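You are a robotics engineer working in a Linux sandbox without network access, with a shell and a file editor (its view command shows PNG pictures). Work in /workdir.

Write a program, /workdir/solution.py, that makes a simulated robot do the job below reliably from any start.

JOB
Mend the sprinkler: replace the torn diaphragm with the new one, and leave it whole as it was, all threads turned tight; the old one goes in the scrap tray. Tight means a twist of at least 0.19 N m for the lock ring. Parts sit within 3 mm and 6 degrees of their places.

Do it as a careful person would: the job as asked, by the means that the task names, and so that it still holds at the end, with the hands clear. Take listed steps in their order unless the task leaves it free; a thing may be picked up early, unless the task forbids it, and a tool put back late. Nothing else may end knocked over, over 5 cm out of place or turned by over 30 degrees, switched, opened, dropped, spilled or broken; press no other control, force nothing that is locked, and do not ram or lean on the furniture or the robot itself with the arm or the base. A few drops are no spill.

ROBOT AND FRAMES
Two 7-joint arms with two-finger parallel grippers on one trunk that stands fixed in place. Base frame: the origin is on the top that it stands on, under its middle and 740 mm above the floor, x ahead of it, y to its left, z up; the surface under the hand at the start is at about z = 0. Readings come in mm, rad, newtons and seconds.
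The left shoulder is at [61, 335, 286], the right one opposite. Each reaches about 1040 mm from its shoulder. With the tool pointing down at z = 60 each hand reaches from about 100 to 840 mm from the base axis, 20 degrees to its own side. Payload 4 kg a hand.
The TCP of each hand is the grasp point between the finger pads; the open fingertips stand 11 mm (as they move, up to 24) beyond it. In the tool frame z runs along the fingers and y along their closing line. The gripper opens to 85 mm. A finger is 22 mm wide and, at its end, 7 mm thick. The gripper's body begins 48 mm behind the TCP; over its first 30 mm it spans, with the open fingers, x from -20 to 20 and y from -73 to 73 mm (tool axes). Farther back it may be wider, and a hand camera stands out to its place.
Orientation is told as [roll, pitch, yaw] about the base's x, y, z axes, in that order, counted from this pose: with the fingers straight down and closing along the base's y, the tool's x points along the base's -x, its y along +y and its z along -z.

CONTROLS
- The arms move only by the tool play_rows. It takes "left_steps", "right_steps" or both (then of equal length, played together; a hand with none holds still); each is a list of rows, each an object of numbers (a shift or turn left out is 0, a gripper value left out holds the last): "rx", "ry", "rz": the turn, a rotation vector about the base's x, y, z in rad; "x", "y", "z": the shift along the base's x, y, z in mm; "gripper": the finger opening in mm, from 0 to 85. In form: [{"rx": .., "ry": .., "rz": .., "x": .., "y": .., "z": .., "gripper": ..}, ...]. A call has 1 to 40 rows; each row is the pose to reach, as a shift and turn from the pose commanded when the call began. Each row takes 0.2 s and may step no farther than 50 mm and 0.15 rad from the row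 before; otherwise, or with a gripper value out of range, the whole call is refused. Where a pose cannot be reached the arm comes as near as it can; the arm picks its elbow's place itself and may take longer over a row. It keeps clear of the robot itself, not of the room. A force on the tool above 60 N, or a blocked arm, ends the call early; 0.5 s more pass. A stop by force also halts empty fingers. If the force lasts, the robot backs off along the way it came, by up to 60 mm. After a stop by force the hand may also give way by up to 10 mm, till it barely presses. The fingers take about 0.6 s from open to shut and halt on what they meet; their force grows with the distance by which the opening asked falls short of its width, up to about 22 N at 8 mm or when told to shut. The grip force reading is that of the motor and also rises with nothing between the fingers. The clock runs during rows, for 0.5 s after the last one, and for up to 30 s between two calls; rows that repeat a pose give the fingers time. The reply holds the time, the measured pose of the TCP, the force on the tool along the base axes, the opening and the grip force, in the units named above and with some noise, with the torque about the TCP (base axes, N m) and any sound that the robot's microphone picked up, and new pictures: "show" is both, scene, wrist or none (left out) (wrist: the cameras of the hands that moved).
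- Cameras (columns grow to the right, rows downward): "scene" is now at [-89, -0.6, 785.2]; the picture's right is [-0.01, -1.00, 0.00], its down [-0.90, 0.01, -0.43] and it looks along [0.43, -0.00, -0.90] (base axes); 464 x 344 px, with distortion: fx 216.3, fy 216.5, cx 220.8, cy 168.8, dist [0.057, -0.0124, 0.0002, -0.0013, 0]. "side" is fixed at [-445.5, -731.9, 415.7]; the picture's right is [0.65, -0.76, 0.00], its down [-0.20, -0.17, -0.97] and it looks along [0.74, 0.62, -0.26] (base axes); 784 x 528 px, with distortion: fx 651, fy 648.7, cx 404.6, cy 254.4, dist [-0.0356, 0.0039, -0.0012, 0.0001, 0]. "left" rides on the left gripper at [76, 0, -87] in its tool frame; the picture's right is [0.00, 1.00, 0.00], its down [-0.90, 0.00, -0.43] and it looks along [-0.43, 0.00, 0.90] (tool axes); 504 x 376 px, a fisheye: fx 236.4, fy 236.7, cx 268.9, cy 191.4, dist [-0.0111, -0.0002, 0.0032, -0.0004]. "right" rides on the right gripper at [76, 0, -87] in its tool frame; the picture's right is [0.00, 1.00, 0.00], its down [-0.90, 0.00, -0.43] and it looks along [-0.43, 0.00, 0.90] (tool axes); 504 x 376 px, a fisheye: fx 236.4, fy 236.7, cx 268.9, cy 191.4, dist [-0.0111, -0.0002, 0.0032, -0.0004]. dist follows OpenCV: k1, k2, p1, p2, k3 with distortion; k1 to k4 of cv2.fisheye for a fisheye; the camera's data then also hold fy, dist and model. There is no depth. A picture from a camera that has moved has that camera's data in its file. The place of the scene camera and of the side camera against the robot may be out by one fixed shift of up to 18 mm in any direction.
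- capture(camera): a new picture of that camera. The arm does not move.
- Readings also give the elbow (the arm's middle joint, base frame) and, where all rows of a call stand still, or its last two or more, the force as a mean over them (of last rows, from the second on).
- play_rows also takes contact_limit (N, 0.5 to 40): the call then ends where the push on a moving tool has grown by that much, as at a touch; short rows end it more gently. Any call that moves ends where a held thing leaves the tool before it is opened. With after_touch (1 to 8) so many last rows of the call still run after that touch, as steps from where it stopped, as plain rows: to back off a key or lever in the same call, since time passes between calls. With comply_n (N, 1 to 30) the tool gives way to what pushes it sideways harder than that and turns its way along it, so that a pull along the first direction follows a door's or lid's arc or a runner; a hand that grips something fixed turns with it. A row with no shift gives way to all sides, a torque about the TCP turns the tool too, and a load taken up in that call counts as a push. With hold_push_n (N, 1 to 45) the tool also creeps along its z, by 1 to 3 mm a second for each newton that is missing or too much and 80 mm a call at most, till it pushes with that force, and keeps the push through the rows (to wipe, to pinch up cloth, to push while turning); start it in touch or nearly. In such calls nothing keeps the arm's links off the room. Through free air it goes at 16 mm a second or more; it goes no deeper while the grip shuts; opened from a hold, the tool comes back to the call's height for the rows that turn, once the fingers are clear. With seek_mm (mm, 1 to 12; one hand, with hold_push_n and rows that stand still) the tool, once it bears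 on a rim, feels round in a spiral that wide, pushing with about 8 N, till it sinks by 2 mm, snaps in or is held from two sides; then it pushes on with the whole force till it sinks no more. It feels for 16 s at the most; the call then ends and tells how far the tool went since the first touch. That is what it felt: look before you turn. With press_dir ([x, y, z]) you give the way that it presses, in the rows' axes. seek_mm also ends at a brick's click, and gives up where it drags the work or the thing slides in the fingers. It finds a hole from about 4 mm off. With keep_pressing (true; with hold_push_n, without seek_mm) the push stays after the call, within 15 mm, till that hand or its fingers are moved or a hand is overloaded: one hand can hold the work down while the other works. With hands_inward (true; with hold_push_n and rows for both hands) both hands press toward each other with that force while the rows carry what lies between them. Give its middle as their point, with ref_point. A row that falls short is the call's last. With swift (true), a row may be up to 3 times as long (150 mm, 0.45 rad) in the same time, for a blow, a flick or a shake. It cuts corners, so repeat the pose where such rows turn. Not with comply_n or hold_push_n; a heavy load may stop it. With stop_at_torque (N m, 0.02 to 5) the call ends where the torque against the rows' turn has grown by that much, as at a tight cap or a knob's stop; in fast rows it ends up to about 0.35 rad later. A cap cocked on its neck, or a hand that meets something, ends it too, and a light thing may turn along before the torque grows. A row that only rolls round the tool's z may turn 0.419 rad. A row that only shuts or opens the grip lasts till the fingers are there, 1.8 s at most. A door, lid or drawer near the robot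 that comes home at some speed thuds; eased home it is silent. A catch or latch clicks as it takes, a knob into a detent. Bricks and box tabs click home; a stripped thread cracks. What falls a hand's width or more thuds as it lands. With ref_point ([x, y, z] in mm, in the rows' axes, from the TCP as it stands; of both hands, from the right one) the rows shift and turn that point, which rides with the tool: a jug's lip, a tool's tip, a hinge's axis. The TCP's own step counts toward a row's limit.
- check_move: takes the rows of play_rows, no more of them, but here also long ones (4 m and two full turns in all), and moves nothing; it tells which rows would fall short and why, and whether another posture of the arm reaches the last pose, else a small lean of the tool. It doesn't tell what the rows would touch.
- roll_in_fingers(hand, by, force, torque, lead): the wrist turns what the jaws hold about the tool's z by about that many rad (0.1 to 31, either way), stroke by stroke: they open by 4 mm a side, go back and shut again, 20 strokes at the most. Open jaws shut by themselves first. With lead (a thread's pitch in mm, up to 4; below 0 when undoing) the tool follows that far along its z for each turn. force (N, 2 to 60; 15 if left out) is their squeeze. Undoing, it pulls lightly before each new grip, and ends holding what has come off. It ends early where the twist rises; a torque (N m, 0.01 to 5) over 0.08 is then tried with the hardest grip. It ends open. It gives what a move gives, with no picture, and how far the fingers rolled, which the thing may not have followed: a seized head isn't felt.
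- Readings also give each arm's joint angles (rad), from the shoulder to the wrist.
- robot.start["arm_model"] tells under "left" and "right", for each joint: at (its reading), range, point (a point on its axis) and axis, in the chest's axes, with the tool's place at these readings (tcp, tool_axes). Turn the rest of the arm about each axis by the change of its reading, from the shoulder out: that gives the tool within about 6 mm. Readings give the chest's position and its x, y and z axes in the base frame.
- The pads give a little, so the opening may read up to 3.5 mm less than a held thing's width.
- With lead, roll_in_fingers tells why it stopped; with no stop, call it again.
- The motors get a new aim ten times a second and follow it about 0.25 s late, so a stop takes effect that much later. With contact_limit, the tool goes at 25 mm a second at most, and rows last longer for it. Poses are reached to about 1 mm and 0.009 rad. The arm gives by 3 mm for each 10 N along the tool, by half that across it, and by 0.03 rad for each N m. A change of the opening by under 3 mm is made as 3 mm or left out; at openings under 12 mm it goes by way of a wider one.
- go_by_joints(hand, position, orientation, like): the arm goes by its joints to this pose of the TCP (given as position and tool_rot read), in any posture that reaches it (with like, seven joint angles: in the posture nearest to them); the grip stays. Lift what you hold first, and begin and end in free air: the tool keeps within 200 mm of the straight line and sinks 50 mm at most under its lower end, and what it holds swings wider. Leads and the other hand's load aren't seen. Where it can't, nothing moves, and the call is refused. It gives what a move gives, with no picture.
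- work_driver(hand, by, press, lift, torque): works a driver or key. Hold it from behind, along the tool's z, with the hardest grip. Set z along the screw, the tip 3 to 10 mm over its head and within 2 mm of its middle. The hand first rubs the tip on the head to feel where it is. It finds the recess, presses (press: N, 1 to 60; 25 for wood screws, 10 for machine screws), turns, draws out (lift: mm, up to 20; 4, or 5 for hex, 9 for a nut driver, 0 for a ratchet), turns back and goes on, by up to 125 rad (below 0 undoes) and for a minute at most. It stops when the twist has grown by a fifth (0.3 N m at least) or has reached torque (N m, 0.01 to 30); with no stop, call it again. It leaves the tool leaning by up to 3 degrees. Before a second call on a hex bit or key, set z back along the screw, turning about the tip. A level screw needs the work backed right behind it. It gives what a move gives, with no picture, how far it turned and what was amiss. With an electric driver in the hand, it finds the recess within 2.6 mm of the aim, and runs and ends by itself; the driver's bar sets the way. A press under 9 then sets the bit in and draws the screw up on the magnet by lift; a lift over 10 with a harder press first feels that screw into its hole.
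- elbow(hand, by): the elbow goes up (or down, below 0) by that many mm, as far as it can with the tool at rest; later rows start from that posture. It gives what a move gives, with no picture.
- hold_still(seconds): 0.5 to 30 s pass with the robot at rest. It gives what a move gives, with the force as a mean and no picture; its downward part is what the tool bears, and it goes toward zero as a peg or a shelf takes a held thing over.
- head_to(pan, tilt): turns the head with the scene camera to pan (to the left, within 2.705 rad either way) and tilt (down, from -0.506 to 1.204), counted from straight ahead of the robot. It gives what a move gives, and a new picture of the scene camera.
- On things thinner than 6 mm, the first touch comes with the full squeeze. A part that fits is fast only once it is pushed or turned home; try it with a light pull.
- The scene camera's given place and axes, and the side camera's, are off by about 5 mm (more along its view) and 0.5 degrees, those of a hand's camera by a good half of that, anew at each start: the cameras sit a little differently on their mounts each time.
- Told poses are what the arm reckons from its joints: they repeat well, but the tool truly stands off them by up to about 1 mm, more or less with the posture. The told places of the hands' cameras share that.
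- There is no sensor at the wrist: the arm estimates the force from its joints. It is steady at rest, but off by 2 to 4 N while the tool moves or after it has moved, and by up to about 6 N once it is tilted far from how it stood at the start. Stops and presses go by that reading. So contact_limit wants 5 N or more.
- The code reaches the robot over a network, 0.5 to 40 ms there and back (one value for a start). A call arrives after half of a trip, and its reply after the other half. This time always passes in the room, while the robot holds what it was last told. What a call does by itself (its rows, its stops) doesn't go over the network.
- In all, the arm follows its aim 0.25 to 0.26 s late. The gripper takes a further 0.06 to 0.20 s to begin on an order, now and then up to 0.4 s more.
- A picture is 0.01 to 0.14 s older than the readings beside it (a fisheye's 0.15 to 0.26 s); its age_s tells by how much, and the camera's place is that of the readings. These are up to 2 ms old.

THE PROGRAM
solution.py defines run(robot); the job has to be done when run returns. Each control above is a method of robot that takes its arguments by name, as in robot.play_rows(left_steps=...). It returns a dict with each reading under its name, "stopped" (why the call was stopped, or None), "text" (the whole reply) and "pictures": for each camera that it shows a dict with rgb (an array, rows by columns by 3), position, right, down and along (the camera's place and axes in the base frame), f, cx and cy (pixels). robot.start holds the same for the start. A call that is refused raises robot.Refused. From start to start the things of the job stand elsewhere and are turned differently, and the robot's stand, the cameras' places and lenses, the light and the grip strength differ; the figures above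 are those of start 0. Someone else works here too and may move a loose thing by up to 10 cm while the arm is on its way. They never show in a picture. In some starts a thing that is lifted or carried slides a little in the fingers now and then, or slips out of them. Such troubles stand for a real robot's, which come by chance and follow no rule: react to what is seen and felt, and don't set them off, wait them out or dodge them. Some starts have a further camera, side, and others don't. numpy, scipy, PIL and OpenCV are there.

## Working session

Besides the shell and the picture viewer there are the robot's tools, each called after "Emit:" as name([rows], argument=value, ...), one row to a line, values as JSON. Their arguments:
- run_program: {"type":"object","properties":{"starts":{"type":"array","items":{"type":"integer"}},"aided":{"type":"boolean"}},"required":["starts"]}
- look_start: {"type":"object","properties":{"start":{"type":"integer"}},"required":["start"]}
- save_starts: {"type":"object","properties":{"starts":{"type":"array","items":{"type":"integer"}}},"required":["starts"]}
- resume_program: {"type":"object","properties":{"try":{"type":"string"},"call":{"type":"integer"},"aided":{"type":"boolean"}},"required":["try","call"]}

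Start 0 reads:
time: 0.0
left_position: [535.5, 91.6, 274.3]
left_tool_rot: [-0.002, 0.0, 0.0]
left_contact_force: [-0.1, 0.0, 0.0]
left_torque: [0.01, -0.01, 0.0]
left_width: 85.1
left_gripper_force: 0.0
left_joint angles: [0.176, 0.62, -0.546, 1.187, 0.311, 1.415, 2.456]
left_elbow: [298.8, 294.2, 630.1]
right_position: [536.4, -477.9, 275.4]
right_tool_rot: [0.0, -0.002, 0.0]
right_contact_force: [0.0, 0.0, 0.1]
right_torque: [0.0, 0.0, 0.0]
right_width: 85.1
right_gripper_force: 0.0
right_joint angles: [0.211, 0.576, 0.897, 1.358, -0.447, 1.414, -2.468]
right_elbow: [290.0, -289.0, 636.1]
chest position: [-0.1, 0.1, 285.7]
chest axes: [[1.0, 0.0, 0.0], [0.0, 1.0, 0.0], [0.0, 0.0, 1.0]]
head pan, tilt: [-0.009, 1.122]
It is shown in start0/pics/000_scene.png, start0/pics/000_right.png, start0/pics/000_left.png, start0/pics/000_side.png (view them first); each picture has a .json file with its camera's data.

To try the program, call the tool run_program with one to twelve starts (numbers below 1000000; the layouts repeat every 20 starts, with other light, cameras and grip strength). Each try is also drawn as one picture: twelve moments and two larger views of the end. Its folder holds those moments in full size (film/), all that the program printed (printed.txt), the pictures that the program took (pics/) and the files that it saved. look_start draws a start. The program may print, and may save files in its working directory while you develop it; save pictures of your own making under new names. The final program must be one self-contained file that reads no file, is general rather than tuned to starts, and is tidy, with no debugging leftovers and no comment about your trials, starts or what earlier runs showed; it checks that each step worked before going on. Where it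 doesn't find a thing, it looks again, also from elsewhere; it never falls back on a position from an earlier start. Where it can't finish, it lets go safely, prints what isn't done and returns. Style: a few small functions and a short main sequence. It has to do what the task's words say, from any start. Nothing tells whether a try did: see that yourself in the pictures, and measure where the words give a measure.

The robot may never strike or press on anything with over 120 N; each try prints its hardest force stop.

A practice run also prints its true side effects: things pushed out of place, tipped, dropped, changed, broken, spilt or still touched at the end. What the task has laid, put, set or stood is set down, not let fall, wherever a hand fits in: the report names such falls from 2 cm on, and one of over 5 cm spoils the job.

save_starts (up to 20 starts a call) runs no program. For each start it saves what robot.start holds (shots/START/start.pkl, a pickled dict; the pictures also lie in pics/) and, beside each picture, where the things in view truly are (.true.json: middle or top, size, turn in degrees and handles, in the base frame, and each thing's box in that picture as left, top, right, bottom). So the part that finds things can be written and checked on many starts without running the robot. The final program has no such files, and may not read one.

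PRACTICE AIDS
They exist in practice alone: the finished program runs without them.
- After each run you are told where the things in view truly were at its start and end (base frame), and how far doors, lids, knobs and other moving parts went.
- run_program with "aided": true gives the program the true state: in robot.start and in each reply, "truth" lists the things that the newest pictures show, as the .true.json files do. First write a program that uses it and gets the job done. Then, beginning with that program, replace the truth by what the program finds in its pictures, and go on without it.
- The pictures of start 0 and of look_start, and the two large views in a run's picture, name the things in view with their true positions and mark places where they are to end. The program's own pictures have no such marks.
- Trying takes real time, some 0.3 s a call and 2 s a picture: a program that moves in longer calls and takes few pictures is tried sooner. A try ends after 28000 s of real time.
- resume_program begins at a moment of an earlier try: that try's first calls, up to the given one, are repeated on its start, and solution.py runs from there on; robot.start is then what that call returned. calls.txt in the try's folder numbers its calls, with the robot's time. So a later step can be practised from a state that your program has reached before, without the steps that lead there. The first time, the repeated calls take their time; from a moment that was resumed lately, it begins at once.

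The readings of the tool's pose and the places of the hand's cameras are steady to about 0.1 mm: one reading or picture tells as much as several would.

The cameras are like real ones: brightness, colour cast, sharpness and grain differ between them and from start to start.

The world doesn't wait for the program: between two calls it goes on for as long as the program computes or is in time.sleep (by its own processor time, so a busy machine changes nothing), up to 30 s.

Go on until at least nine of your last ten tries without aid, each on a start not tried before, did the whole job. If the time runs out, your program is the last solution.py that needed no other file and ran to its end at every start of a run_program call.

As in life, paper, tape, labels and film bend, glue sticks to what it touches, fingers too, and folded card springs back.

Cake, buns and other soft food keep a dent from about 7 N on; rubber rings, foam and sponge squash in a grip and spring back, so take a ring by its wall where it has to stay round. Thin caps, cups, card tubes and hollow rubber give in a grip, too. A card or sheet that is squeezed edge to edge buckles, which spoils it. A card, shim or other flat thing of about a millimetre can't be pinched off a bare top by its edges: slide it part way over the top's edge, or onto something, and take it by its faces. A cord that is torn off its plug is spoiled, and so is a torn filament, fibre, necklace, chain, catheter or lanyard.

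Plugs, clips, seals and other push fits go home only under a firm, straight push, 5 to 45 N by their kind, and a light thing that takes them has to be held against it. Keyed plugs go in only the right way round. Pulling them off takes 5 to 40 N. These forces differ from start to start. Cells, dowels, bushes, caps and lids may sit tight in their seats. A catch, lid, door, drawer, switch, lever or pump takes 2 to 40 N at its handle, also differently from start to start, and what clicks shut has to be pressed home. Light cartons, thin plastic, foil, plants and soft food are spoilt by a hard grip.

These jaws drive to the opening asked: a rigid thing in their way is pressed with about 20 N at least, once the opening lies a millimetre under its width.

```bash
cd /workdir; ls -laR . | head -50; cat start0/pics/*.json; nproc; free -g; python3 -c "import cv2, scipy, numpy; print(cv2.__version__, scipy.__version__, numpy.__version__)"; python3 --version
```

```text
.:
total 16
drwxr-xr-x  4 agent agent 4096 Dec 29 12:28 .
drwxr-xr-x 22 root  root  4096 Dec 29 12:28 ..
drwxr-xr-x  2 agent agent 4096 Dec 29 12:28 pics
drwxr-xr-x  3 agent agent 4096 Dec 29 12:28 start0

./pics:
total 8
drwxr-xr-x 2 agent agent 4096 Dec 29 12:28 .
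drwxr-xr-x 4 agent agent 4096 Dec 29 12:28 ..

./start0:
total 12
drwxr-xr-x 3 agent agent 4096 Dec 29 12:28 .
drwxr-xr-x 4 agent agent 4096 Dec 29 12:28 ..
drwxr-xr-x 2 agent agent 4096 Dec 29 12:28 pics

./start0/pics:
total 1472
drwxr-xr-x 2 agent agent   4096 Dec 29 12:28 .
drwxr-xr-x 3 agent agent   4096 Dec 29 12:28 ..
-rw-r--r-- 1 agent agent    266 Jan  1  1970 000_left.json
-rw-r--r-- 1 agent agent 297168 Jan  1  1970 000_left.png
-rw-r--r-- 1 agent agent    269 Jan  1  1970 000_right.json
-rw-r--r-- 1 agent agent 272962 Jan  1  1970 000_right.png
-rw-r--r-- 1 agent agent    270 Jan  1  1970 000_scene.json
-rw-r--r-- 1 agent agent 244452 Jan  1  1970 000_scene.png
-rw-r--r-- 1 agent agent    276 Jan  1  1970 000_side.json
-rw-r--r-- 1 agent agent 660448 Jan  1  1970 000_side.png
{"position": [460.0, 92.3, 360.2], "right": [-0.0, 1.0, -0.0009], "down": [0.9026, 0.0005, 0.4305], "along": [0.4305, -0.0008, -0.9026], "f": 236.4, "cx": 268.9, "cy": 191.4, "fy": 236.7, "dist": [-0.0111, -0.0002, 0.0032, -0.0004], "model": "fisheye", "age_s": 0.2}{"position": [459.7, -477.5, 361.7], "right": [0.0007, 1.0, -0.0003], "down": [0.9024, -0.0005, 0.431], "along": [0.431, -0.0006, -0.9024], "f": 236.4, "cx": 268.9, "cy": 191.4, "fy": 236.7, "dist": [-0.0111, -0.0002, 0.0032, -0.0004], "model": "fisheye", "age_s": 0.2}{"position": [-89.0, -0.6, 785.2], "right": [-0.0094, -1.0, 0.0], "down": [-0.9007, 0.0085, -0.4344], "along": [0.4344, -0.0041, -0.9007], "f": 216.3, "cx": 220.8, "cy": 168.8, "fy": 216.5, "dist": [0.057, -0.0124, 0.0002, -0.0013, 0], "model": "radial", "age_s": 0.024}{"position": [-445.5, -731.9, 415.7], "right": [0.6457, -0.7636, 0.0], "down": [-0.1952, -0.1651, -0.9668], "along": [0.7382, 0.6242, -0.2557], "f": 651.0, "cx": 404.6, "cy": 254.4, "fy": 648.7, "dist":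 [-0.0356, 0.0039, -0.0012, 0.0001, 0], "model": "radial", "age_s": 0.096}2
               total        used        free      shared  buff/cache   available
Mem:               3           0           3           0           0           3
Swap:              0           0           0
4.12.0 1.16.1 2.3.5
Python 3.13.15
```

View /workdir/start0/pics/000_scene.png

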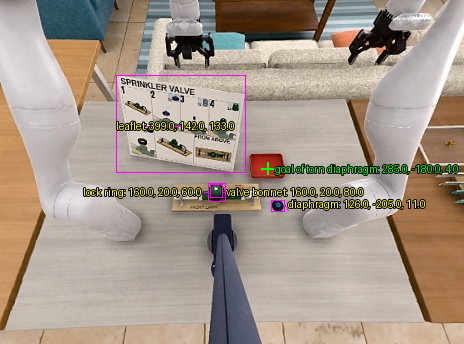

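View /workdir/start0/pics/000_right.png

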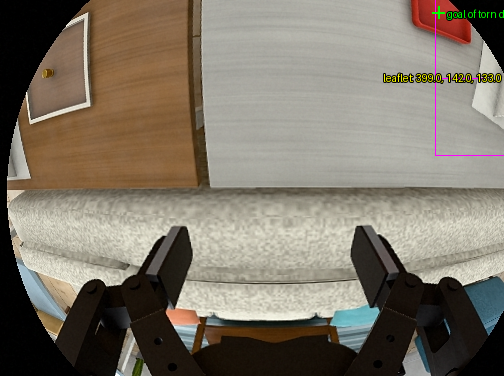

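View /workdir/start0/pics/000_left.png

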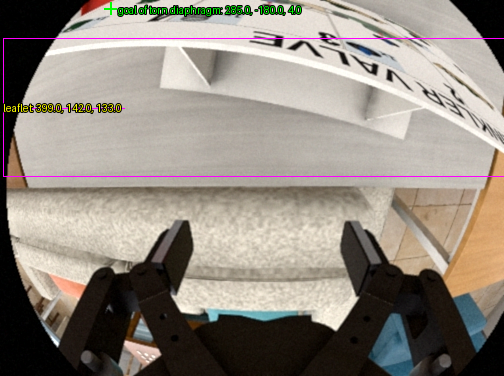

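View /workdir/start0/pics/000_side.png

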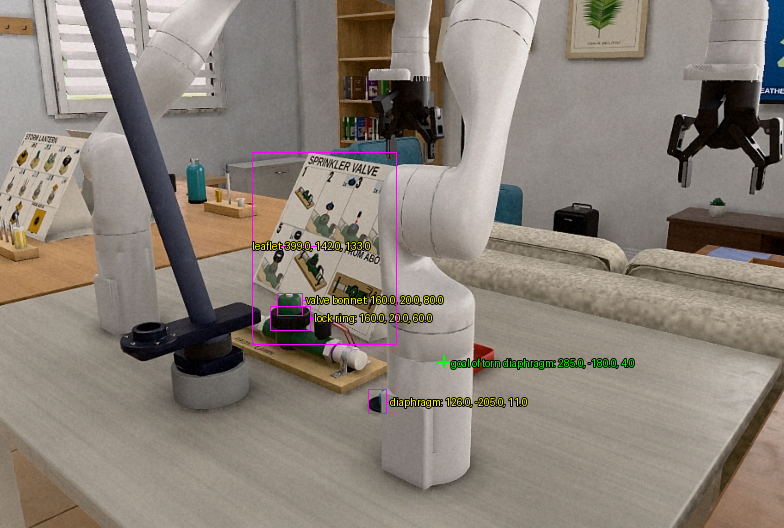

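Emit:
save_starts(starts=[0,1,2,3,4,5,6,7,8,9,10,11,12,13,14,15,16,17,18,19])

```text
shots/0: start.pkl, pics/000_scene.true.json, pics/000_right.true.json, pics/000_left.true.json, pics/000_side.true.json
shots/1: start.pkl, pics/000_scene.true.json, pics/000_right.true.json, pics/000_left.true.json, pics/000_side.true.json
shots/2: start.pkl, pics/000_scene.true.json, pics/000_right.true.json, pics/000_left.true.json, pics/000_side.true.json
shots/3: start.pkl, pics/000_scene.true.json, pics/000_right.true.json, pics/000_left.true.json, pics/000_side.true.json
shots/4: start.pkl, pics/000_scene.true.json, pics/000_right.true.json, pics/000_left.true.json, pics/000_side.true.json
shots/5: start.pkl, pics/000_scene.true.json, pics/000_right.true.json, pics/000_left.true.json, pics/000_side.true.json
shots/6: start.pkl, pics/000_scene.true.json, pics/000_right.true.json, pics/000_left.true.json, pics/000_side.true.json
shots/7: start.pkl, pics/000_scene.true.json, pics/000_right.true.json, pics/000_left.true.json, pics/000_side.true.json
shots/8: start.pkl, pics/000_scene.true.json, pics/000_right.true.json, pics/000_left.true.json, pics/000_side.true.json
shots/9: start.pkl, pics/000_scene.true.json, pics/000_right.true.json, pics/000_left.true.json, pics/000_side.true.json
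shots/10: start.pkl, pics/000_scene.true.json, pics/000_right.true.json, pics/000_left.true.json, pics/000_side.true.json
shots/11: start.pkl, pics/000_scene.true.json, pics/000_right.true.json, pics/000_left.true.json, pics/000_side.true.json
shots/12: start.pkl, pics/000_scene.true.json, pics/000_right.true.json, pics/000_left.true.json, pics/000_side.true.json
shots/13: start.pkl, pics/000_scene.true.json, pics/000_right.true.json, pics/000_left.true.json, pics/000_side.true.json
shots/14: start.pkl, pics/000_scene.true.json, pics/000_right.true.json, pics/000_left.true.json, pics/000_side.true.json
shots/15: start.pkl, pics/000_scene.true.json, pics/000_right.true.json, pics/000_left.true.json, pics/000_side.true.json
shots/16: start.pkl, pics/000_scene.true.json, pics/000_right.true.json, pics/000_left.true.json, pics/000_side.true.json
shots/17: start.pkl, pics/000_scene.true.json, pics/000_right.true.json, pics/000_left.true.json, pics/000_side.true.json
shots/18: start.pkl, pics/000_scene.true.json, pics/000_right.true.json, pics/000_left.true.json, pics/000_side.true.json
shots/19: start.pkl, pics/000_scene.true.json, pics/000_right.true.json, pics/000_left.true.json, pics/000_side.true.json
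```

```bash
cd /workdir; ls shots/0/pics shots/1/pics; cat shots/0/pics/000_scene.true.json; echo; python3 -c "
import pickle, json
s=pickle.load(open('shots/0/start.pkl','rb'))
for k,v in s.items():
    if k=='pictures':
        for c,p in v.items(): print(c,{a:(b.shape if a=='rgb' else b) for a,b in p.items()})
    else: print(k,':',v)
"
```

```text
shots/0/pics:
000_left.json
000_left.png
000_left.true.json
000_right.json
000_right.png
000_right.true.json
000_scene.json
000_scene.png
000_scene.true.json
000_side.json
000_side.png
000_side.true.json

shots/1/pics:
000_left.json
000_left.png
000_left.true.json
000_right.json
000_right.png
000_right.true.json
000_scene.json
000_scene.png
000_scene.true.json
000_side.json
000_side.png
000_side.true.json
{"time_s": 0.0, "things": [{"name": "diaphragm", "centre": [126.0, -205.0, 11.0], "size": [44.0, 44.0, 22.0], "yaw": 53.0, "tilt": 0, "foot_top_z": [0.0, 22.0], "box": [271, 200, 284, 211]}, {"name": "valve bonnet", "centre": [160.0, 20.0, 80.0], "size": [44.0, 44.0, 37.0], "yaw": -90.0, "tilt": 0, "foot_top_z": [61.0, 98.0], "box": [210, 184, 222, 197]}, {"name": "lock ring", "centre": [160.0, 20.0, 60.0], "size": [60.0, 60.0, 20.0], "yaw": -90.0, "tilt": 0, "foot_top_z": [50.0, 70.0], "box": [208, 183, 225, 201]}, {"name": "valve scrap", "top": [285.0, -180.0, 4.0], "size": [124.0, 94.0], "yaw": -90.0}, {"name": "leaflet", "centre": [399.0, 142.0, 133.0], "size": [420.0, 193.0, 265.0], "yaw": -101.0, "tilt": 0, "foot_top_z": [0.0, 265.0], "box": [116, 75, 245, 172]}]}
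stopped : None
text : time: 0.0
left_position: [535.5, 91.6, 274.3]
left_tool_rot: [-0.002, 0.0, 0.0]
left_contact_force: [-0.1, 0.0, 0.0]
left_torque: [0.01, -0.01, 0.0]
left_width: 85.1
left_gripper_force: 0.0
left_joint angles: [0.176, 0.62, -0.546, 1.187, 0.311, 1.415, 2.456]
left_elbow: [298.8, 294.2, 630.1]
right_position: [536.4, -477.9, 275.4]
right_tool_rot: [0.0, -0.002, 0.0]
right_contact_force: [0.0, 0.0, 0.1]
right_torque: [0.0, 0.0, 0.0]
right_width: 85.1
right_gripper_force: 0.0
right_joint angles: [0.211, 0.576, 0.897, 1.358, -0.447, 1.414, -2.468]
right_elbow: [290.0, -289.0, 636.1]
chest position: [-0.1, 0.1, 285.7]
chest axes: [[1.0, 0.0, 0.0], [0.0, 1.0, 0.0], [0.0, 0.0, 1.0]]
head pan, tilt: [-0.009, 1.122]
time : 0.0
left_position : [535.5, 91.6, 274.3]
left_tool_rot : [-0.002, 0.0, 0.0]
left_contact_force : [-0.1, 0.0, 0.0]
left_torque : [0.01, -0.01, 0.0]
left_width : 85.1
left_gripper_force : 0.0
left_joint angles : [0.176, 0.62, -0.546, 1.187, 0.311, 1.415, 2.456]
left_elbow : [298.8, 294.2, 630.1]
right_position : [536.4, -477.9, 275.4]
right_tool_rot : [0.0, -0.002, 0.0]
right_contact_force : [0.0, 0.0, 0.1]
right_torque : [0.0, 0.0, 0.0]
right_width : 85.1
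right_gripper_force : 0.0
right_joint angles : [0.211, 0.576, 0.897, 1.358, -0.447, 1.414, -2.468]
right_elbow : [290.0, -289.0, 636.1]
chest position : [-0.1, 0.1, 285.7]
chest axes : [[1.0, 0.0, 0.0], [0.0, 1.0, 0.0], [0.0, 0.0, 1.0]]
head pan, tilt : [-0.009, 1.122]
scene {'position': array([-8.900e+01, -6.000e-01,  7.852e+02]), 'right': array([-0.0094, -1.    ,  0.    ]), 'down': array([-0.9007,  0.0085, -0.4344]), 'along': array([ 0.4344, -0.0041, -0.9007]), 'f': 216.3, 'cx': 220.8, 'cy': 168.8, 'fy': 216.5, 'dist': array([ 0.057 , -0.0124,  0.0002, -0.0013,  0.    ]), 'model': 'radial', 'age_s': 0.024, 'rgb': (344, 464, 3)}
right {'position': array([ 459.7, -477.5,  361.7]), 'right': array([ 7.e-04,  1.e+00, -3.e-04]), 'down': array([ 9.024e-01, -5.000e-04,  4.310e-01]), 'along': array([ 4.310e-01, -6.000e-04, -9.024e-01]), 'f': 236.4, 'cx': 268.9, 'cy': 191.4, 'fy': 236.7, 'dist': array([-0.0111, -0.0002,  0.0032, -0.0004]), 'model': 'fisheye', 'age_s': 0.2, 'rgb': (376, 504, 3)}
left {'position': array([460. ,  92.3, 360.2]), 'right': array([-0.e+00,  1.e+00, -9.e-04]), 'down': array([9.026e-01, 5.000e-04, 4.305e-01]), 'along': array([ 4.305e-01, -8.000e-04, -9.026e-01]), 'f': 236.4, 'cx': 268.9, 'cy': 191.4, 'fy': 236.7, 'dist': array([-0.0111, -0.0002,  0.0032, -0.0004]), 'model': 'fisheye', 'age_s': 0.2, 'rgb': (376, 504, 3)}
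side {'position': array([-445.5, -731.9,  415.7]), 'right': array([ 0.6457, -0.7636,  0.    ]), 'down': array([-0.1952, -0.1651, -0.9668]), 'along': array([ 0.7382,  0.6242, -0.2557]), 'f': 651.0, 'cx': 404.6, 'cy': 254.4, 'fy': 648.7, 'dist': array([-0.0356,  0.0039, -0.0012,  0.0001,  0.    ]), 'model': 'radial', 'age_s': 0.096, 'rgb': (528, 784, 3)}
arm_model : {'left': {'at': [0.17645, 0.61907, -0.54681, 1.18647, 0.30997, 1.41476, 2.45533], 'range': [[-3.05433, 3.05433], [-2.19911, 2.19911], [-3.05433, 3.05433], [0.03491, 2.53073], [-3.05433, 3.05433], [-2.04204, 2.04204], [-3.05433, 3.05433]], 'point': [[60.0, 330.0, -128.3], [60.9, 335.3, 0.0], [182.2, 320.1, 171.4], [298.8, 293.8, 344.6], [454.5, 158.5, 314.4], [535.4, 92.0, 298.1], [535.5, 91.7, 130.6]], 'axis': [[0.0, 0.0, -1.0], [0.1755, 0.9845, 0.0], [0.5713, -0.1018, 0.8144], [0.5668, 0.7666, -0.3017], [0.7645, -0.6259, -0.1541], [0.6335, 0.7738, -0.0003], [0.0009, -0.0011, -1.0]], 'slides': [False, False, False, False, False, False, False], 'tcp': [535.6, 91.6, -11.4], 'tool_axes': [[-1.0, -0.0001, -0.0009], [-0.0001, 1.0, -0.0011], [0.0009, -0.0011, -1.0]]}, 'right': {'at': [0.21049, 0.57526, 0.89745, 1.35839, -0.44593, 1.41354, -2.46824], 'range': [[-3.05433, 3.05433], [-2.19911, 2.19911], [-3.05433, 3.05433], [0.03491, 2.53073], [-3.05433, 3.05433], [-2.04204, 2.04204], [-3.05433, 3.05433]], 'point': [[60.0, -330.0, -128.3], [61.1, -335.3, 0.0], [174.4, -317.6, 176.6], [289.6, -288.9, 350.4], [453.7, -412.6, 315.4], [535.6, -477.8, 299.0], [536.1, -477.7, 131.5]], 'axis': [[0.0, 0.0, 1.0], [-0.209, 0.9779, 0.0], [-0.532, -0.1137, -0.8391], [0.5111, 0.7469, -0.4253], [-0.772, 0.6165, 0.1548], [0.6241, 0.7813, 0.0009], [-0.0019, 0.0004, 1.0]], 'slides': [False, False, False, False, False, False, False], 'tcp':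 [536.3, -477.8, -10.5], 'tool_axes': [[-1.0, 0.0006, -0.0019], [0.0006, 1.0, -0.0004], [0.0019, -0.0004, -1.0]]}}
```

```bash
cd /workdir; python3 -c "
import pickle, json
for i in range(20):
    s=pickle.load(open(f'shots/{i}/start.pkl','rb'))
    t=json.load(open(f'shots/{i}/pics/000_scene.true.json'))
    print(i, list(s['pictures']), s['left_position'], s['right_position'], s['pictures']['scene']['position'], s['pictures']['scene']['rgb'].shape, s['pictures']['left']['rgb'].shape, s['pictures']['left']['f'])
    print('   ', json.dumps(t))
"
```

```text
0 ['scene', 'right', 'left', 'side'] [535.5, 91.6, 274.3] [536.4, -477.9, 275.4] [-8.900e+01 -6.000e-01  7.852e+02] (344, 464, 3) (376, 504, 3) 236.4
    {"time_s": 0.0, "things": [{"name": "diaphragm", "centre": [126.0, -205.0, 11.0], "size": [44.0, 44.0, 22.0], "yaw": 53.0, "tilt": 0, "foot_top_z": [0.0, 22.0], "box": [271, 200, 284, 211]}, {"name": "valve bonnet", "centre": [160.0, 20.0, 80.0], "size": [44.0, 44.0, 37.0], "yaw": -90.0, "tilt": 0, "foot_top_z": [61.0, 98.0], "box": [210, 184, 222, 197]}, {"name": "lock ring", "centre": [160.0, 20.0, 60.0], "size": [60.0, 60.0, 20.0], "yaw": -90.0, "tilt": 0, "foot_top_z": [50.0, 70.0], "box": [208, 183, 225, 201]}, {"name": "valve scrap", "top": [285.0, -180.0, 4.0], "size": [124.0, 94.0], "yaw": -90.0}, {"name": "leaflet", "centre": [399.0, 142.0, 133.0], "size": [420.0, 193.0, 265.0], "yaw": -101.0, "tilt": 0, "foot_top_z": [0.0, 265.0], "box": [116, 75, 245, 172]}]}
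1 ['scene', 'right', 'left', 'side'] [493.9, 385.7, 353.1] [361.2, -105.5, 368.6] [-86.6  12.4 788. ] (344, 464, 3) (376, 504, 3) 236.4
    {"time_s": 0.0, "things": [{"name": "diaphragm", "centre": [171.0, -133.0, 11.0], "size": [44.0, 44.0, 22.0], "yaw": -86.0, "tilt": 0, "foot_top_z": [0.0, 22.0], "box": [267, 206, 280, 219]}, {"name": "valve bonnet", "centre": [260.0, 120.0, 80.0], "size": [44.0, 44.0, 37.0], "yaw": -90.0, "tilt": 0, "foot_top_z": [61.0, 98.0], "box": [198, 161, 209, 174]}, {"name": "lock ring", "centre": [260.0, 120.0, 60.0], "size": [60.0, 60.0, 20.0], "yaw": -90.0, "tilt": 0, "foot_top_z": [50.0, 70.0], "box": [195, 161, 213, 179]}, {"name": "valve scrap", "top": [385.0, -80.0, 4.0], "size": [124.0, 94.0], "yaw": -90.0}, {"name": "leaflet", "centre": [604.0, 216.0, 133.0], "size": [420.0, 193.0, 265.0], "yaw": -87.0, "tilt": 0, "foot_top_z": [0.0, 265.0], "box": [136, 29, 257, 125]}, {"name": "scrap tray", "centre": [385.0, -80.0, 11.0], "size": [130.0, 100.0, 22.0], "yaw": -90.0, "tilt": 0, "foot_top_z": [0.0, 22.0], "box": [244, 140, 282, 170]}]}
2 ['scene', 'right', 'left', 'side'] [542.9, 24.7, 291.0] [409.6, -357.3, 327.1] [-90.5  -4.5 784.1] (344, 464, 3) (376, 504, 3) 236.4
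    {"time_s": 0.0, "things": [{"name": "diaphragm", "centre": [45.0, -194.0, 11.0], "size": [44.0, 44.0, 22.0], "yaw": -76.0, "tilt": 0, "foot_top_z": [0.0, 22.0], "box": [267, 221, 280, 235]}, {"name": "valve bonnet", "centre": [160.0, 20.0, 80.0], "size": [44.0, 44.0, 37.0], "yaw": -90.0, "tilt": 0, "foot_top_z": [61.0, 98.0], "box": [199, 184, 211, 197]}, {"name": "lock ring", "centre": [160.0, 20.0, 60.0], "size": [60.0, 60.0, 20.0], "yaw": -90.0, "tilt": 0, "foot_top_z": [50.0, 70.0], "box": [195, 183, 215, 202]}, {"name": "valve scrap", "top": [285.0, -180.0, 4.0], "size": [124.0, 94.0], "yaw": -90.0}, {"name": "leaflet", "centre": [453.0, 60.0, 133.0], "size": [420.0, 193.0, 265.0], "yaw": -90.0, "tilt": 0, "foot_top_z": [0.0, 265.0], "box": [112, 58, 253, 152]}, {"name": "scrap tray", "centre": [285.0, -180.0, 11.0], "size": [130.0, 100.0, 22.0], "yaw": -90.0, "tilt": 0, "foot_top_z": [0.0, 22.0], "box": [240, 148, 280, 175]}]}
3 ['scene', 'right', 'left', 'side'] [398.8, 228.8, 287.0] [439.2, -136.1, 333.2] [-90.8  33.6 790.3] (344, 464, 3) (376, 504, 3) 236.4
    {"time_s": 0.0, "things": [{"name": "diaphragm", "centre": [230.0, 127.0, 11.0], "size": [44.0, 44.0, 22.0], "yaw": 146.0, "tilt": 0, "foot_top_z": [0.0, 22.0], "box": [227, 193, 238, 204]}, {"name": "valve bonnet", "centre": [420.0, 40.0, 80.0], "size": [44.0, 44.0, 37.0], "yaw": 180.0, "tilt": 0, "foot_top_z": [61.0, 98.0], "box": [268, 155, 278, 166]}, {"name": "lock ring", "centre": [420.0, 40.0, 60.0], "size": [60.0, 60.0, 20.0], "yaw": 180.0, "tilt": 0, "foot_top_z": [50.0, 70.0], "box": [264, 156, 280, 170]}, {"name": "valve scrap", "top": [220.0, -85.0, 4.0], "size": [124.0, 94.0], "yaw": 180.0}, {"name": "leaflet", "centre": [538.0, -237.0, 133.0], "size": [420.0, 193.0, 265.0], "yaw": 172.0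, "tilt": 0, "foot_top_z": [0.0, 265.0], "box": [300, 113, 414, 229]}, {"name": "scrap tray", "centre": [220.0, -85.0, 11.0], "size": [130.0, 100.0, 22.0], "yaw": 180.0, "tilt": 0, "foot_top_z": [0.0, 22.0], "box": [265, 202, 303, 247]}]}
4 ['scene', 'right', 'left', 'side'] [382.3, 255.8, 306.0] [374.7, -37.3, 344.4] [-94.1  -2.4 781.5] (344, 464, 3) (376, 504, 3) 236.4
    {"time_s": 0.0, "things": [{"name": "diaphragm", "centre": [110.0, -22.0, 11.0], "size": [44.0, 44.0, 22.0], "yaw": 39.0, "tilt": 0, "foot_top_z": [0.0, 22.0], "box": [218, 193, 229, 204]}, {"name": "valve bonnet", "centre": [260.0, 120.0, 80.0], "size": [44.0, 44.0, 37.0], "yaw": -90.0, "tilt": 0, "foot_top_z": [61.0, 98.0], "box": [178, 149, 189, 161]}, {"name": "lock ring", "centre": [260.0, 120.0, 60.0], "size": [60.0, 60.0, 20.0], "yaw": -90.0, "tilt": 0, "foot_top_z": [50.0, 70.0], "box": [176, 149, 192, 166]}, {"name": "valve scrap", "top": [342.0, -119.0, 4.0], "size": [124.0, 94.0], "yaw": -74.0}, {"name": "leaflet", "centre": [570.0, 41.0, 133.0], "size": [420.0, 193.0, 265.0], "yaw": -84.0, "tilt": 0, "foot_top_z": [0.0, 265.0], "box": [137, 29, 258, 124]}, {"name": "scrap tray", "centre": [342.0, -119.0, 11.0], "size": [130.0, 100.0, 22.0], "yaw": -74.0, "tilt": 0, "foot_top_z": [0.0, 22.0], "box": [227, 128, 263, 157]}]}
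5 ['scene', 'right', 'left', 'side'] [496.6, 219.9, 276.6] [353.2, -130.0, 375.4] [-86.7 -13.  788. ] (344, 464, 3) (376, 504, 3) 236.4
    {"time_s": 0.0, "things": [{"name": "diaphragm", "centre": [200.0, -81.0, 11.0], "size": [44.0, 44.0, 22.0], "yaw": -101.0, "tilt": 0, "foot_top_z": [0.0, 22.0], "box": [218, 189, 227, 198]}, {"name": "valve bonnet", "centre": [310.0, 70.0, 80.0], "size": [44.0, 44.0, 37.0], "yaw": -90.0, "tilt": 0, "foot_top_z": [61.0, 98.0], "box": [179, 165, 189, 174]}, {"name": "lock ring", "centre": [310.0, 70.0, 60.0], "size": [60.0, 60.0, 20.0], "yaw": -90.0, "tilt": 0, "foot_top_z": [50.0, 70.0], "box": [178, 165, 192, 179]}, {"name": "valve scrap", "top": [435.0, -130.0, 4.0], "size": [124.0, 94.0], "yaw": -90.0}, {"name": "leaflet", "centre": [628.0, 159.0, 133.0], "size": [420.0, 193.0, 265.0], "yaw": -87.0, "tilt": 0, "foot_top_z": [0.0, 265.0], "box": [104, 69, 206, 149]}, {"name": "scrap tray", "centre": [435.0, -130.0, 11.0], "size": [130.0, 100.0, 22.0], "yaw": -90.0, "tilt": 0, "foot_top_z": [0.0, 22.0], "box": [210, 138, 238, 159]}]}
6 ['scene', 'right', 'left', 'side'] [448.2, 306.5, 363.9] [376.0, -10.4, 322.9] [-94.4   1.8 781.2] (344, 464, 3) (376, 504, 3) 236.4
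    {"time_s": 0.0, "things": [{"name": "diaphragm", "centre": [155.0, -85.0, 11.0], "size": [44.0, 44.0, 22.0], "yaw": -78.0, "tilt": 0, "foot_top_z": [0.0, 22.0], "box": [238, 183, 248, 193]}, {"name": "valve bonnet", "centre": [160.0, 120.0, 80.0], "size": [44.0, 44.0, 37.0], "yaw": -90.0, "tilt": 0, "foot_top_z": [61.0, 98.0], "box": [184, 174, 195, 185]}, {"name": "lock ring", "centre": [160.0, 120.0, 60.0], "size": [60.0, 60.0, 20.0], "yaw": -90.0, "tilt": 0, "foot_top_z": [50.0, 70.0], "box": [181, 173, 198, 189]}, {"name": "valve scrap", "top": [285.0, -80.0, 4.0], "size": [124.0, 94.0], "yaw": -90.0}, {"name": "leaflet", "centre": [445.0, 257.0, 133.0], "size": [420.0, 193.0, 265.0], "yaw": -94.0, "tilt": 0, "foot_top_z": [0.0, 265.0], "box": [88, 60, 215, 147]}, {"name": "scrap tray", "centre": [285.0, -80.0, 11.0], "size": [130.0, 100.0, 22.0], "yaw": -90.0, "tilt": 0, "foot_top_z": [0.0, 22.0], "box": [226, 146, 258, 170]}]}
7 ['scene', 'right', 'left', 'side'] [499.4, 214.8, 300.3] [424.5, -177.1, 307.8] [-95.4   7.2 780.7] (344, 464, 3) (376, 504, 3) 236.4
    {"time_s": 0.0, "things": [{"name": "diaphragm", "centre": [108.0, -150.0, 11.0], "size": [44.0, 44.0, 22.0], "yaw": 24.0, "tilt": 0, "foot_top_z": [0.0, 22.0], "box": [263, 200, 276, 213]}, {"name": "valve bonnet", "centre": [160.0, 70.0, 80.0], "size": [44.0, 44.0, 37.0], "yaw": -90.0, "tilt": 0, "foot_top_z": [61.0, 98.0], "box": [200, 171, 212, 184]}, {"name": "lock ring", "centre": [160.0, 70.0, 60.0], "size": [60.0, 60.0, 20.0], "yaw": -90.0, "tilt": 0, "foot_top_z": [50.0, 70.0], "box": [196, 170, 215, 189]}, {"name": "valve scrap", "top": [245.0, -157.0, 4.0], "size": [124.0, 94.0], "yaw": 92.0}, {"name": "leaflet", "centre": [477.0, 46.0, 133.0], "size": [420.0, 193.0, 265.0], "yaw": -101.0,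 "tilt": 0, "foot_top_z": [0.0, 265.0], "box": [165, 28, 299, 145]}, {"name": "scrap tray", "centre": [245.0, -157.0, 11.0], "size": [130.0, 100.0, 22.0], "yaw": 92.0, "tilt": 0, "foot_top_z": [0.0, 22.0], "box": [254, 153, 293, 184]}]}
8 ['scene', 'right', 'left', 'side'] [464.9, 281.1, 287.7] [498.8, -214.6, 294.6] [-86.3  19.9 789.7] (344, 464, 3) (376, 504, 3) 236.4
    {"time_s": 0.0, "things": [{"name": "diaphragm", "centre": [375.0, -18.0, 11.0], "size": [44.0, 44.0, 22.0], "yaw": 102.0, "tilt": 0, "foot_top_z": [0.0, 22.0], "box": [258, 162, 269, 171]}, {"name": "valve bonnet", "centre": [260.0, 70.0, 80.0], "size": [44.0, 44.0, 37.0], "yaw": -90.0, "tilt": 0, "foot_top_z": [61.0, 98.0], "box": [234, 172, 244, 183]}, {"name": "lock ring", "centre": [260.0, 70.0, 60.0], "size": [60.0, 60.0, 20.0], "yaw": -90.0, "tilt": 0, "foot_top_z": [50.0, 70.0], "box": [231, 172, 246, 188]}, {"name": "valve scrap", "top": [385.0, -130.0, 4.0], "size": [124.0, 94.0], "yaw": -90.0}, {"name": "leaflet", "centre": [594.0, 126.0, 133.0], "size": [420.0, 193.0, 265.0], "yaw": -95.0, "tilt": 0, "foot_top_z": [0.0, 265.0], "box": [193, 53, 307, 149]}, {"name": "scrap tray", "centre": [385.0, -130.0, 11.0], "size": [130.0, 100.0, 22.0], "yaw": -90.0, "tilt": 0, "foot_top_z": [0.0, 22.0], "box": [274, 156, 309, 184]}]}
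9 ['scene', 'right', 'left', 'side'] [417.0, 194.3, 299.9] [430.2, -161.7, 290.8] [-89.8  -8.7 785. ] (344, 464, 3) (376, 504, 3) 236.4
    {"time_s": 0.0, "things": [{"name": "diaphragm", "centre": [130.0, -79.0, 11.0], "size": [44.0, 44.0, 22.0], "yaw": -21.0, "tilt": 0, "foot_top_z": [0.0, 22.0], "box": [228, 200, 239, 210]}, {"name": "valve bonnet", "centre": [310.0, 70.0, 80.0], "size": [44.0, 44.0, 37.0], "yaw": -90.0, "tilt": 0, "foot_top_z": [61.0, 98.0], "box": [186, 155, 197, 166]}, {"name": "lock ring", "centre": [310.0, 70.0, 60.0], "size": [60.0, 60.0, 20.0], "yaw": -90.0, "tilt": 0, "foot_top_z": [50.0, 70.0], "box": [184, 155, 200, 170]}, {"name": "valve scrap", "top": [435.0, -130.0, 4.0], "size": [124.0, 94.0], "yaw": -90.0}, {"name": "leaflet", "centre": [579.0, 182.0, 133.0], "size": [420.0, 193.0, 265.0], "yaw": -103.0, "tilt": 0, "foot_top_z": [0.0, 265.0], "box": [97, 60, 212, 142]}, {"name": "scrap tray", "centre": [435.0, -130.0, 11.0], "size": [130.0, 100.0, 22.0], "yaw": -90.0, "tilt": 0, "foot_top_z": [0.0, 22.0], "box": [220, 128, 250, 150]}]}
10 ['scene', 'right', 'left', 'side'] [430.9, 163.1, 302.7] [433.7, -153.0, 310.9] [-97.2  16.7 780.7] (344, 464, 3) (376, 504, 3) 236.4
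    {"time_s": 0.0, "things": [{"name": "diaphragm", "centre": [200.0, -131.0, 11.0], "size": [44.0, 44.0, 22.0], "yaw": -171.0, "tilt": 0, "foot_top_z": [0.0, 22.0], "box": [273, 177, 285, 187]}, {"name": "valve bonnet", "centre": [260.0, 70.0, 80.0], "size": [44.0, 44.0, 37.0], "yaw": -90.0, "tilt": 0, "foot_top_z": [61.0, 98.0], "box": [230, 144, 239, 155]}, {"name": "lock ring", "centre": [260.0, 70.0, 60.0], "size": [60.0, 60.0, 20.0], "yaw": -90.0, "tilt": 0, "foot_top_z": [50.0, 70.0], "box": [227, 144, 243, 160]}, {"name": "valve scrap", "top": [385.0, -130.0, 4.0], "size": [124.0, 94.0], "yaw": -90.0}, {"name": "leaflet", "centre": [574.0, 204.0, 133.0], "size": [420.0, 193.0, 265.0], "yaw": -87.0, "tilt": 0, "foot_top_z": [0.0, 265.0], "box": [171, 23, 283, 118]}, {"name": "scrap tray", "centre": [385.0, -130.0, 11.0], "size": [130.0, 100.0, 22.0], "yaw": -90.0, "tilt": 0, "foot_top_z": [0.0, 22.0], "box": [269, 128, 303, 156]}]}
11 ['scene', 'right', 'left', 'side'] [384.1, 253.5, 347.4] [365.7, -88.7, 350.6] [-93.4 -21.6 784.5] (344, 464, 3) (376, 504, 3) 236.4
    {"time_s": 0.0, "things": [{"name": "diaphragm", "centre": [94.0, -198.0, 11.0], "size": [44.0, 44.0, 22.0], "yaw": 63.0, "tilt": 0, "foot_top_z": [0.0, 22.0], "box": [244, 192, 256, 203]}, {"name": "valve bonnet", "centre": [160.0, 120.0, 80.0], "size": [44.0, 44.0, 37.0], "yaw": -90.0, "tilt": 0, "foot_top_z": [61.0, 98.0], "box": [154, 194, 166, 206]}, {"name": "lock ring", "centre": [160.0, 120.0, 60.0], "size": [60.0, 60.0, 20.0], "yaw": -90.0, "tilt": 0, "foot_top_z": [50.0, 70.0], "box": [152, 193, 171, 211]}, {"name": "valve scrap", "top": [251.0, -104.0, 4.0], "size": [124.0, 94.0], "yaw": 81.0}, {"name": "leaflet", "centre": [481.0, 172.0, 133.0], "size": [420.0, 193.0, 265.0], "yaw": -81.0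, "tilt": 0, "foot_top_z": [0.0, 265.0], "box": [38, 62, 192, 179]}, {"name": "scrap tray", "centre": [251.0, -104.0, 11.0], "size": [130.0, 100.0, 22.0], "yaw": 81.0, "tilt": 0, "foot_top_z": [0.0, 22.0], "box": [198, 155, 232, 182]}]}
12 ['scene', 'right', 'left', 'side'] [361.4, 104.7, 371.0] [408.5, -211.0, 364.3] [-101.3  -42.   786.2] (344, 464, 3) (376, 504, 3) 236.4
    {"time_s": 0.0, "things": [{"name": "diaphragm", "centre": [96.0, -23.0, 11.0], "size": [44.0, 44.0, 22.0], "yaw": -164.0, "tilt": 0, "foot_top_z": [0.0, 22.0], "box": [185, 213, 196, 222]}, {"name": "valve bonnet", "centre": [210.0, 20.0, 80.0], "size": [44.0, 44.0, 37.0], "yaw": -90.0, "tilt": 0, "foot_top_z": [61.0, 98.0], "box": [158, 192, 169, 202]}, {"name": "lock ring", "centre": [210.0, 20.0, 60.0], "size": [60.0, 60.0, 20.0], "yaw": -90.0, "tilt": 0, "foot_top_z": [50.0, 70.0], "box": [156, 191, 173, 206]}, {"name": "valve scrap", "top": [335.0, -180.0, 4.0], "size": [124.0, 94.0], "yaw": -90.0}, {"name": "leaflet", "centre": [449.0, 121.0, 133.0], "size": [420.0, 193.0, 265.0], "yaw": -96.0, "tilt": 0, "foot_top_z": [0.0, 265.0], "box": [10, 106, 174, 216]}, {"name": "scrap tray", "centre": [335.0, -180.0, 11.0], "size": [130.0, 100.0, 22.0], "yaw": -90.0, "tilt": 0, "foot_top_z": [0.0, 22.0], "box": [176, 144, 209, 173]}]}
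13 ['scene', 'right', 'left', 'side'] [463.5, 283.7, 283.2] [366.0, -86.6, 381.0] [-97.5 -19.7 781.2] (344, 464, 3) (376, 504, 3) 236.4
    {"time_s": 0.0, "things": [{"name": "diaphragm", "centre": [305.0, 40.0, 11.0], "size": [44.0, 44.0, 22.0], "yaw": -101.0, "tilt": 0, "foot_top_z": [0.0, 22.0], "box": [176, 154, 185, 162]}, {"name": "valve bonnet", "centre": [210.0, 70.0, 80.0], "size": [44.0, 44.0, 37.0], "yaw": -90.0, "tilt": 0, "foot_top_z": [61.0, 98.0], "box": [170, 166, 179, 176]}, {"name": "lock ring", "centre": [210.0, 70.0, 60.0], "size": [60.0, 60.0, 20.0], "yaw": -90.0, "tilt": 0, "foot_top_z": [50.0, 70.0], "box": [168, 166, 184, 180]}, {"name": "valve scrap", "top": [285.0, -196.0, 4.0], "size": [124.0, 94.0], "yaw": 86.0}, {"name": "leaflet", "centre": [534.0, 85.0, 133.0], "size": [420.0, 193.0, 265.0], "yaw": -86.0, "tilt": 0, "foot_top_z": [0.0, 265.0], "box": [86, 61, 206, 151]}, {"name": "scrap tray", "centre": [285.0, -196.0, 11.0], "size": [130.0, 100.0, 22.0], "yaw": 86.0, "tilt": 0, "foot_top_z": [0.0, 22.0], "box": [214, 137, 243, 160]}]}
14 ['scene', 'right', 'left', 'side'] [443.3, 315.2, 313.9] [452.8, -81.0, 305.5] [-97.   -9.6 779.9] (344, 464, 3) (376, 504, 3) 236.4
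    {"time_s": 0.0, "things": [{"name": "diaphragm", "centre": [402.0, 147.0, 11.0], "size": [44.0, 44.0, 22.0], "yaw": 45.0, "tilt": 0, "foot_top_z": [0.0, 22.0], "box": [169, 130, 179, 139]}, {"name": "valve bonnet", "centre": [260.0, 120.0, 80.0], "size": [44.0, 44.0, 37.0], "yaw": -90.0, "tilt": 0, "foot_top_z": [61.0, 98.0], "box": [173, 149, 184, 160]}, {"name": "lock ring", "centre": [260.0, 120.0, 60.0], "size": [60.0, 60.0, 20.0], "yaw": -90.0, "tilt": 0, "foot_top_z": [50.0, 70.0], "box": [171, 149, 187, 165]}, {"name": "valve scrap", "top": [385.0, -80.0, 4.0], "size": [124.0, 94.0], "yaw": -90.0}, {"name": "scrap tray", "centre": [385.0, -80.0, 11.0], "size": [130.0, 100.0, 22.0], "yaw": -90.0, "tilt": 0, "foot_top_z": [0.0, 22.0], "box": [208, 119, 239, 142]}, {"name": "leaflet", "centre": [597.0, 97.0, 133.0], "size": [420.0, 193.0, 265.0], "yaw": -85.0, "tilt": 0, "foot_top_z": [0.0, 265.0], "box": [105, 28, 228, 123]}]}
15 ['scene', 'right', 'left', 'side'] [396.0, 233.8, 363.8] [455.9, -60.1, 373.2] [-85.8   3.2 787.9] (344, 464, 3) (376, 504, 3) 236.4
    {"time_s": 0.0, "things": [{"name": "diaphragm", "centre": [158.0, -123.0, 11.0], "size": [44.0, 44.0, 22.0], "yaw": 76.0, "tilt": 0, "foot_top_z": [0.0, 22.0], "box": [252, 206, 264, 219]}, {"name": "valve bonnet", "centre": [260.0, 120.0, 80.0], "size": [44.0, 44.0, 37.0], "yaw": -90.0, "tilt": 0, "foot_top_z": [61.0, 98.0], "box": [185, 170, 196, 181]}, {"name": "lock ring", "centre": [260.0, 120.0, 60.0], "size": [60.0, 60.0, 20.0], "yaw": -90.0, "tilt": 0, "foot_top_z": [50.0, 70.0], "box": [182, 169, 200, 186]}, {"name": "valve scrap", "top": [385.0, -80.0, 4.0], "size": [124.0, 94.0], "yaw": -90.0}, {"name": "leaflet", "centre": [538.0, 216.0, 133.0], "size": [420.0, 193.0, 265.0], "yaw": -87.0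, "tilt": 0, "foot_top_z": [0.0, 265.0], "box": [105, 63, 227, 144]}, {"name": "scrap tray", "centre": [385.0, -80.0, 11.0], "size": [130.0, 100.0, 22.0], "yaw": -90.0, "tilt": 0, "foot_top_z": [0.0, 22.0], "box": [229, 144, 262, 169]}]}
16 ['scene', 'right', 'left', 'side'] [455.6, 57.5, 383.3] [420.6, -344.7, 277.9] [-97.3  11.  779.9] (344, 464, 3) (376, 504, 3) 236.4
    {"time_s": 0.0, "things": [{"name": "diaphragm", "centre": [39.0, -170.0, 11.0], "size": [44.0, 44.0, 22.0], "yaw": -80.0, "tilt": 0, "foot_top_z": [0.0, 22.0], "box": [265, 209, 275, 219]}, {"name": "valve bonnet", "centre": [110.0, 20.0, 80.0], "size": [44.0, 44.0, 37.0], "yaw": -90.0, "tilt": 0, "foot_top_z": [61.0, 98.0], "box": [225, 181, 234, 191]}, {"name": "lock ring", "centre": [110.0, 20.0, 60.0], "size": [60.0, 60.0, 20.0], "yaw": -90.0, "tilt": 0, "foot_top_z": [50.0, 70.0], "box": [222, 179, 236, 194]}, {"name": "valve scrap", "top": [235.0, -180.0, 4.0], "size": [124.0, 94.0], "yaw": -90.0}, {"name": "leaflet", "centre": [429.0, -19.0, 133.0], "size": [420.0, 193.0, 265.0], "yaw": -86.0, "tilt": 0, "foot_top_z": [0.0, 265.0], "box": [201, 76, 312, 153]}, {"name": "scrap tray", "centre": [235.0, -180.0, 11.0], "size": [130.0, 100.0, 22.0], "yaw": -90.0, "tilt": 0, "foot_top_z": [0.0, 22.0], "box": [260, 159, 290, 183]}]}
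17 ['scene', 'right', 'left', 'side'] [422.0, 597.1, 291.0] [375.3, 24.6, 319.2] [-97.3 -11.8 779.9] (344, 464, 3) (376, 504, 3) 236.4
    {"time_s": 0.0, "things": [{"name": "diaphragm", "centre": [311.0, 225.0, 11.0], "size": [44.0, 44.0, 22.0], "yaw": 47.0, "tilt": 0, "foot_top_z": [0.0, 22.0], "box": [137, 149, 149, 159]}, {"name": "valve bonnet", "centre": [210.0, 170.0, 80.0], "size": [44.0, 44.0, 37.0], "yaw": -90.0, "tilt": 0, "foot_top_z": [61.0, 98.0], "box": [147, 161, 159, 174]}, {"name": "lock ring", "centre": [210.0, 170.0, 60.0], "size": [60.0, 60.0, 20.0], "yaw": -90.0, "tilt": 0, "foot_top_z": [50.0, 70.0], "box": [145, 161, 163, 179]}, {"name": "valve scrap", "top": [335.0, -30.0, 4.0], "size": [124.0, 94.0], "yaw": -90.0}, {"name": "scrap tray", "centre": [335.0, -30.0, 11.0], "size": [130.0, 100.0, 22.0], "yaw": -90.0, "tilt": 0, "foot_top_z": [0.0, 22.0], "box": [188, 123, 224, 152]}, {"name": "leaflet", "centre": [528.0, 252.0, 133.0], "size": [420.0, 193.0, 265.0], "yaw": -96.0, "tilt": 0, "foot_top_z": [0.0, 265.0], "box": [31, 38, 184, 132]}]}
18 ['scene', 'right', 'left', 'side'] [454.6, -67.8, 383.5] [404.0, -526.4, 280.4] [-96.4  -3.7 779.9] (344, 464, 3) (376, 504, 3) 236.4
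    {"time_s": 0.0, "things": [{"name": "diaphragm", "centre": [-5.0, -208.0, 11.0], "size": [44.0, 44.0, 22.0], "yaw": -109.0, "tilt": 0, "foot_top_z": [0.0, 22.0], "box": [274, 214, 287, 228]}, {"name": "valve bonnet", "centre": [110.0, -30.0, 80.0], "size": [44.0, 44.0, 37.0], "yaw": -90.0, "tilt": 0, "foot_top_z": [61.0, 98.0], "box": [220, 179, 231, 191]}, {"name": "lock ring", "centre": [110.0, -30.0, 60.0], "size": [60.0, 60.0, 20.0], "yaw": -90.0, "tilt": 0, "foot_top_z": [50.0, 70.0], "box": [217, 177, 235, 196]}, {"name": "valve scrap", "top": [235.0, -230.0, 4.0], "size": [124.0, 94.0], "yaw": -90.0}, {"name": "leaflet", "centre": [320.0, 86.0, 133.0], "size": [420.0, 193.0, 265.0], "yaw": -94.0, "tilt": 0, "foot_top_z": [0.0, 265.0], "box": [107, 78, 254, 164]}, {"name": "scrap tray", "centre": [235.0, -230.0, 11.0], "size": [130.0, 100.0, 22.0], "yaw": -90.0, "tilt": 0, "foot_top_z": [0.0, 22.0], "box": [258, 141, 297, 169]}]}
19 ['scene', 'right', 'left', 'side'] [352.7, 130.3, 373.8] [438.9, -136.1, 307.1] [-96.3   6.3 780.1] (344, 464, 3) (376, 504, 3) 236.4
    {"time_s": 0.0, "things": [{"name": "diaphragm", "centre": [134.0, -149.0, 11.0], "size": [44.0, 44.0, 22.0], "yaw": -151.0, "tilt": 0, "foot_top_z": [0.0, 22.0], "box": [256, 183, 266, 193]}, {"name": "valve bonnet", "centre": [210.0, 70.0, 80.0], "size": [44.0, 44.0, 37.0], "yaw": -90.0, "tilt": 0, "foot_top_z": [61.0, 98.0], "box": [209, 157, 218, 166]}, {"name": "lock ring", "centre": [210.0, 70.0, 60.0], "size": [60.0, 60.0, 20.0], "yaw": -90.0, "tilt": 0, "foot_top_z": [50.0, 70.0], "box": [207, 156, 221, 170]}, {"name": "valve scrap", "top": [335.0, -130.0, 4.0], "size": [124.0, 94.0], "yaw": -90.0}, {"name": "leaflet", "centre": [441.0, 188.0, 133.0], "size": [420.0, 193.0, 265.0], "yaw":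 -73.0, "tilt": 0, "foot_top_z": [0.0, 265.0], "box": [128, 62, 241, 148]}, {"name": "scrap tray", "centre": [335.0, -130.0, 11.0], "size": [130.0, 100.0, 22.0], "yaw": -90.0, "tilt": 0, "foot_top_z": [0.0, 22.0], "box": [244, 136, 273, 158]}]}
```

```bash
cd /workdir; mkdir -p v; cat > montage.py <<'E'
import cv2, numpy as np, sys
def montage(ims, cols, labels=None):
    h=max(i.shape[0] for i in ims); w=max(i.shape[1] for i in ims)
    rows=(len(ims)+cols-1)//cols
    M=np.zeros((rows*h,cols*w,3),np.uint8)
    for k,i in enumerate(ims):
        i=i.copy()
        if labels: cv2.putText(i,str(labels[k]),(4,16),0,0.55,(0,255,255),2)
        M[k//cols*h:k//cols*h+i.shape[0],k%cols*w:k%cols*w+i.shape[1]]=i
    return M
E
python3 -c "
from montage import *
ims=[cv2.imread(f'shots/{i}/pics/000_scene.png') for i in range(20)]
cv2.imwrite('v/a.png',montage(ims[:12],4,range(12)))
cv2.imwrite('v/b.png',montage(ims[12:],4,range(12,20)))
"
```

```text
(no output)
```

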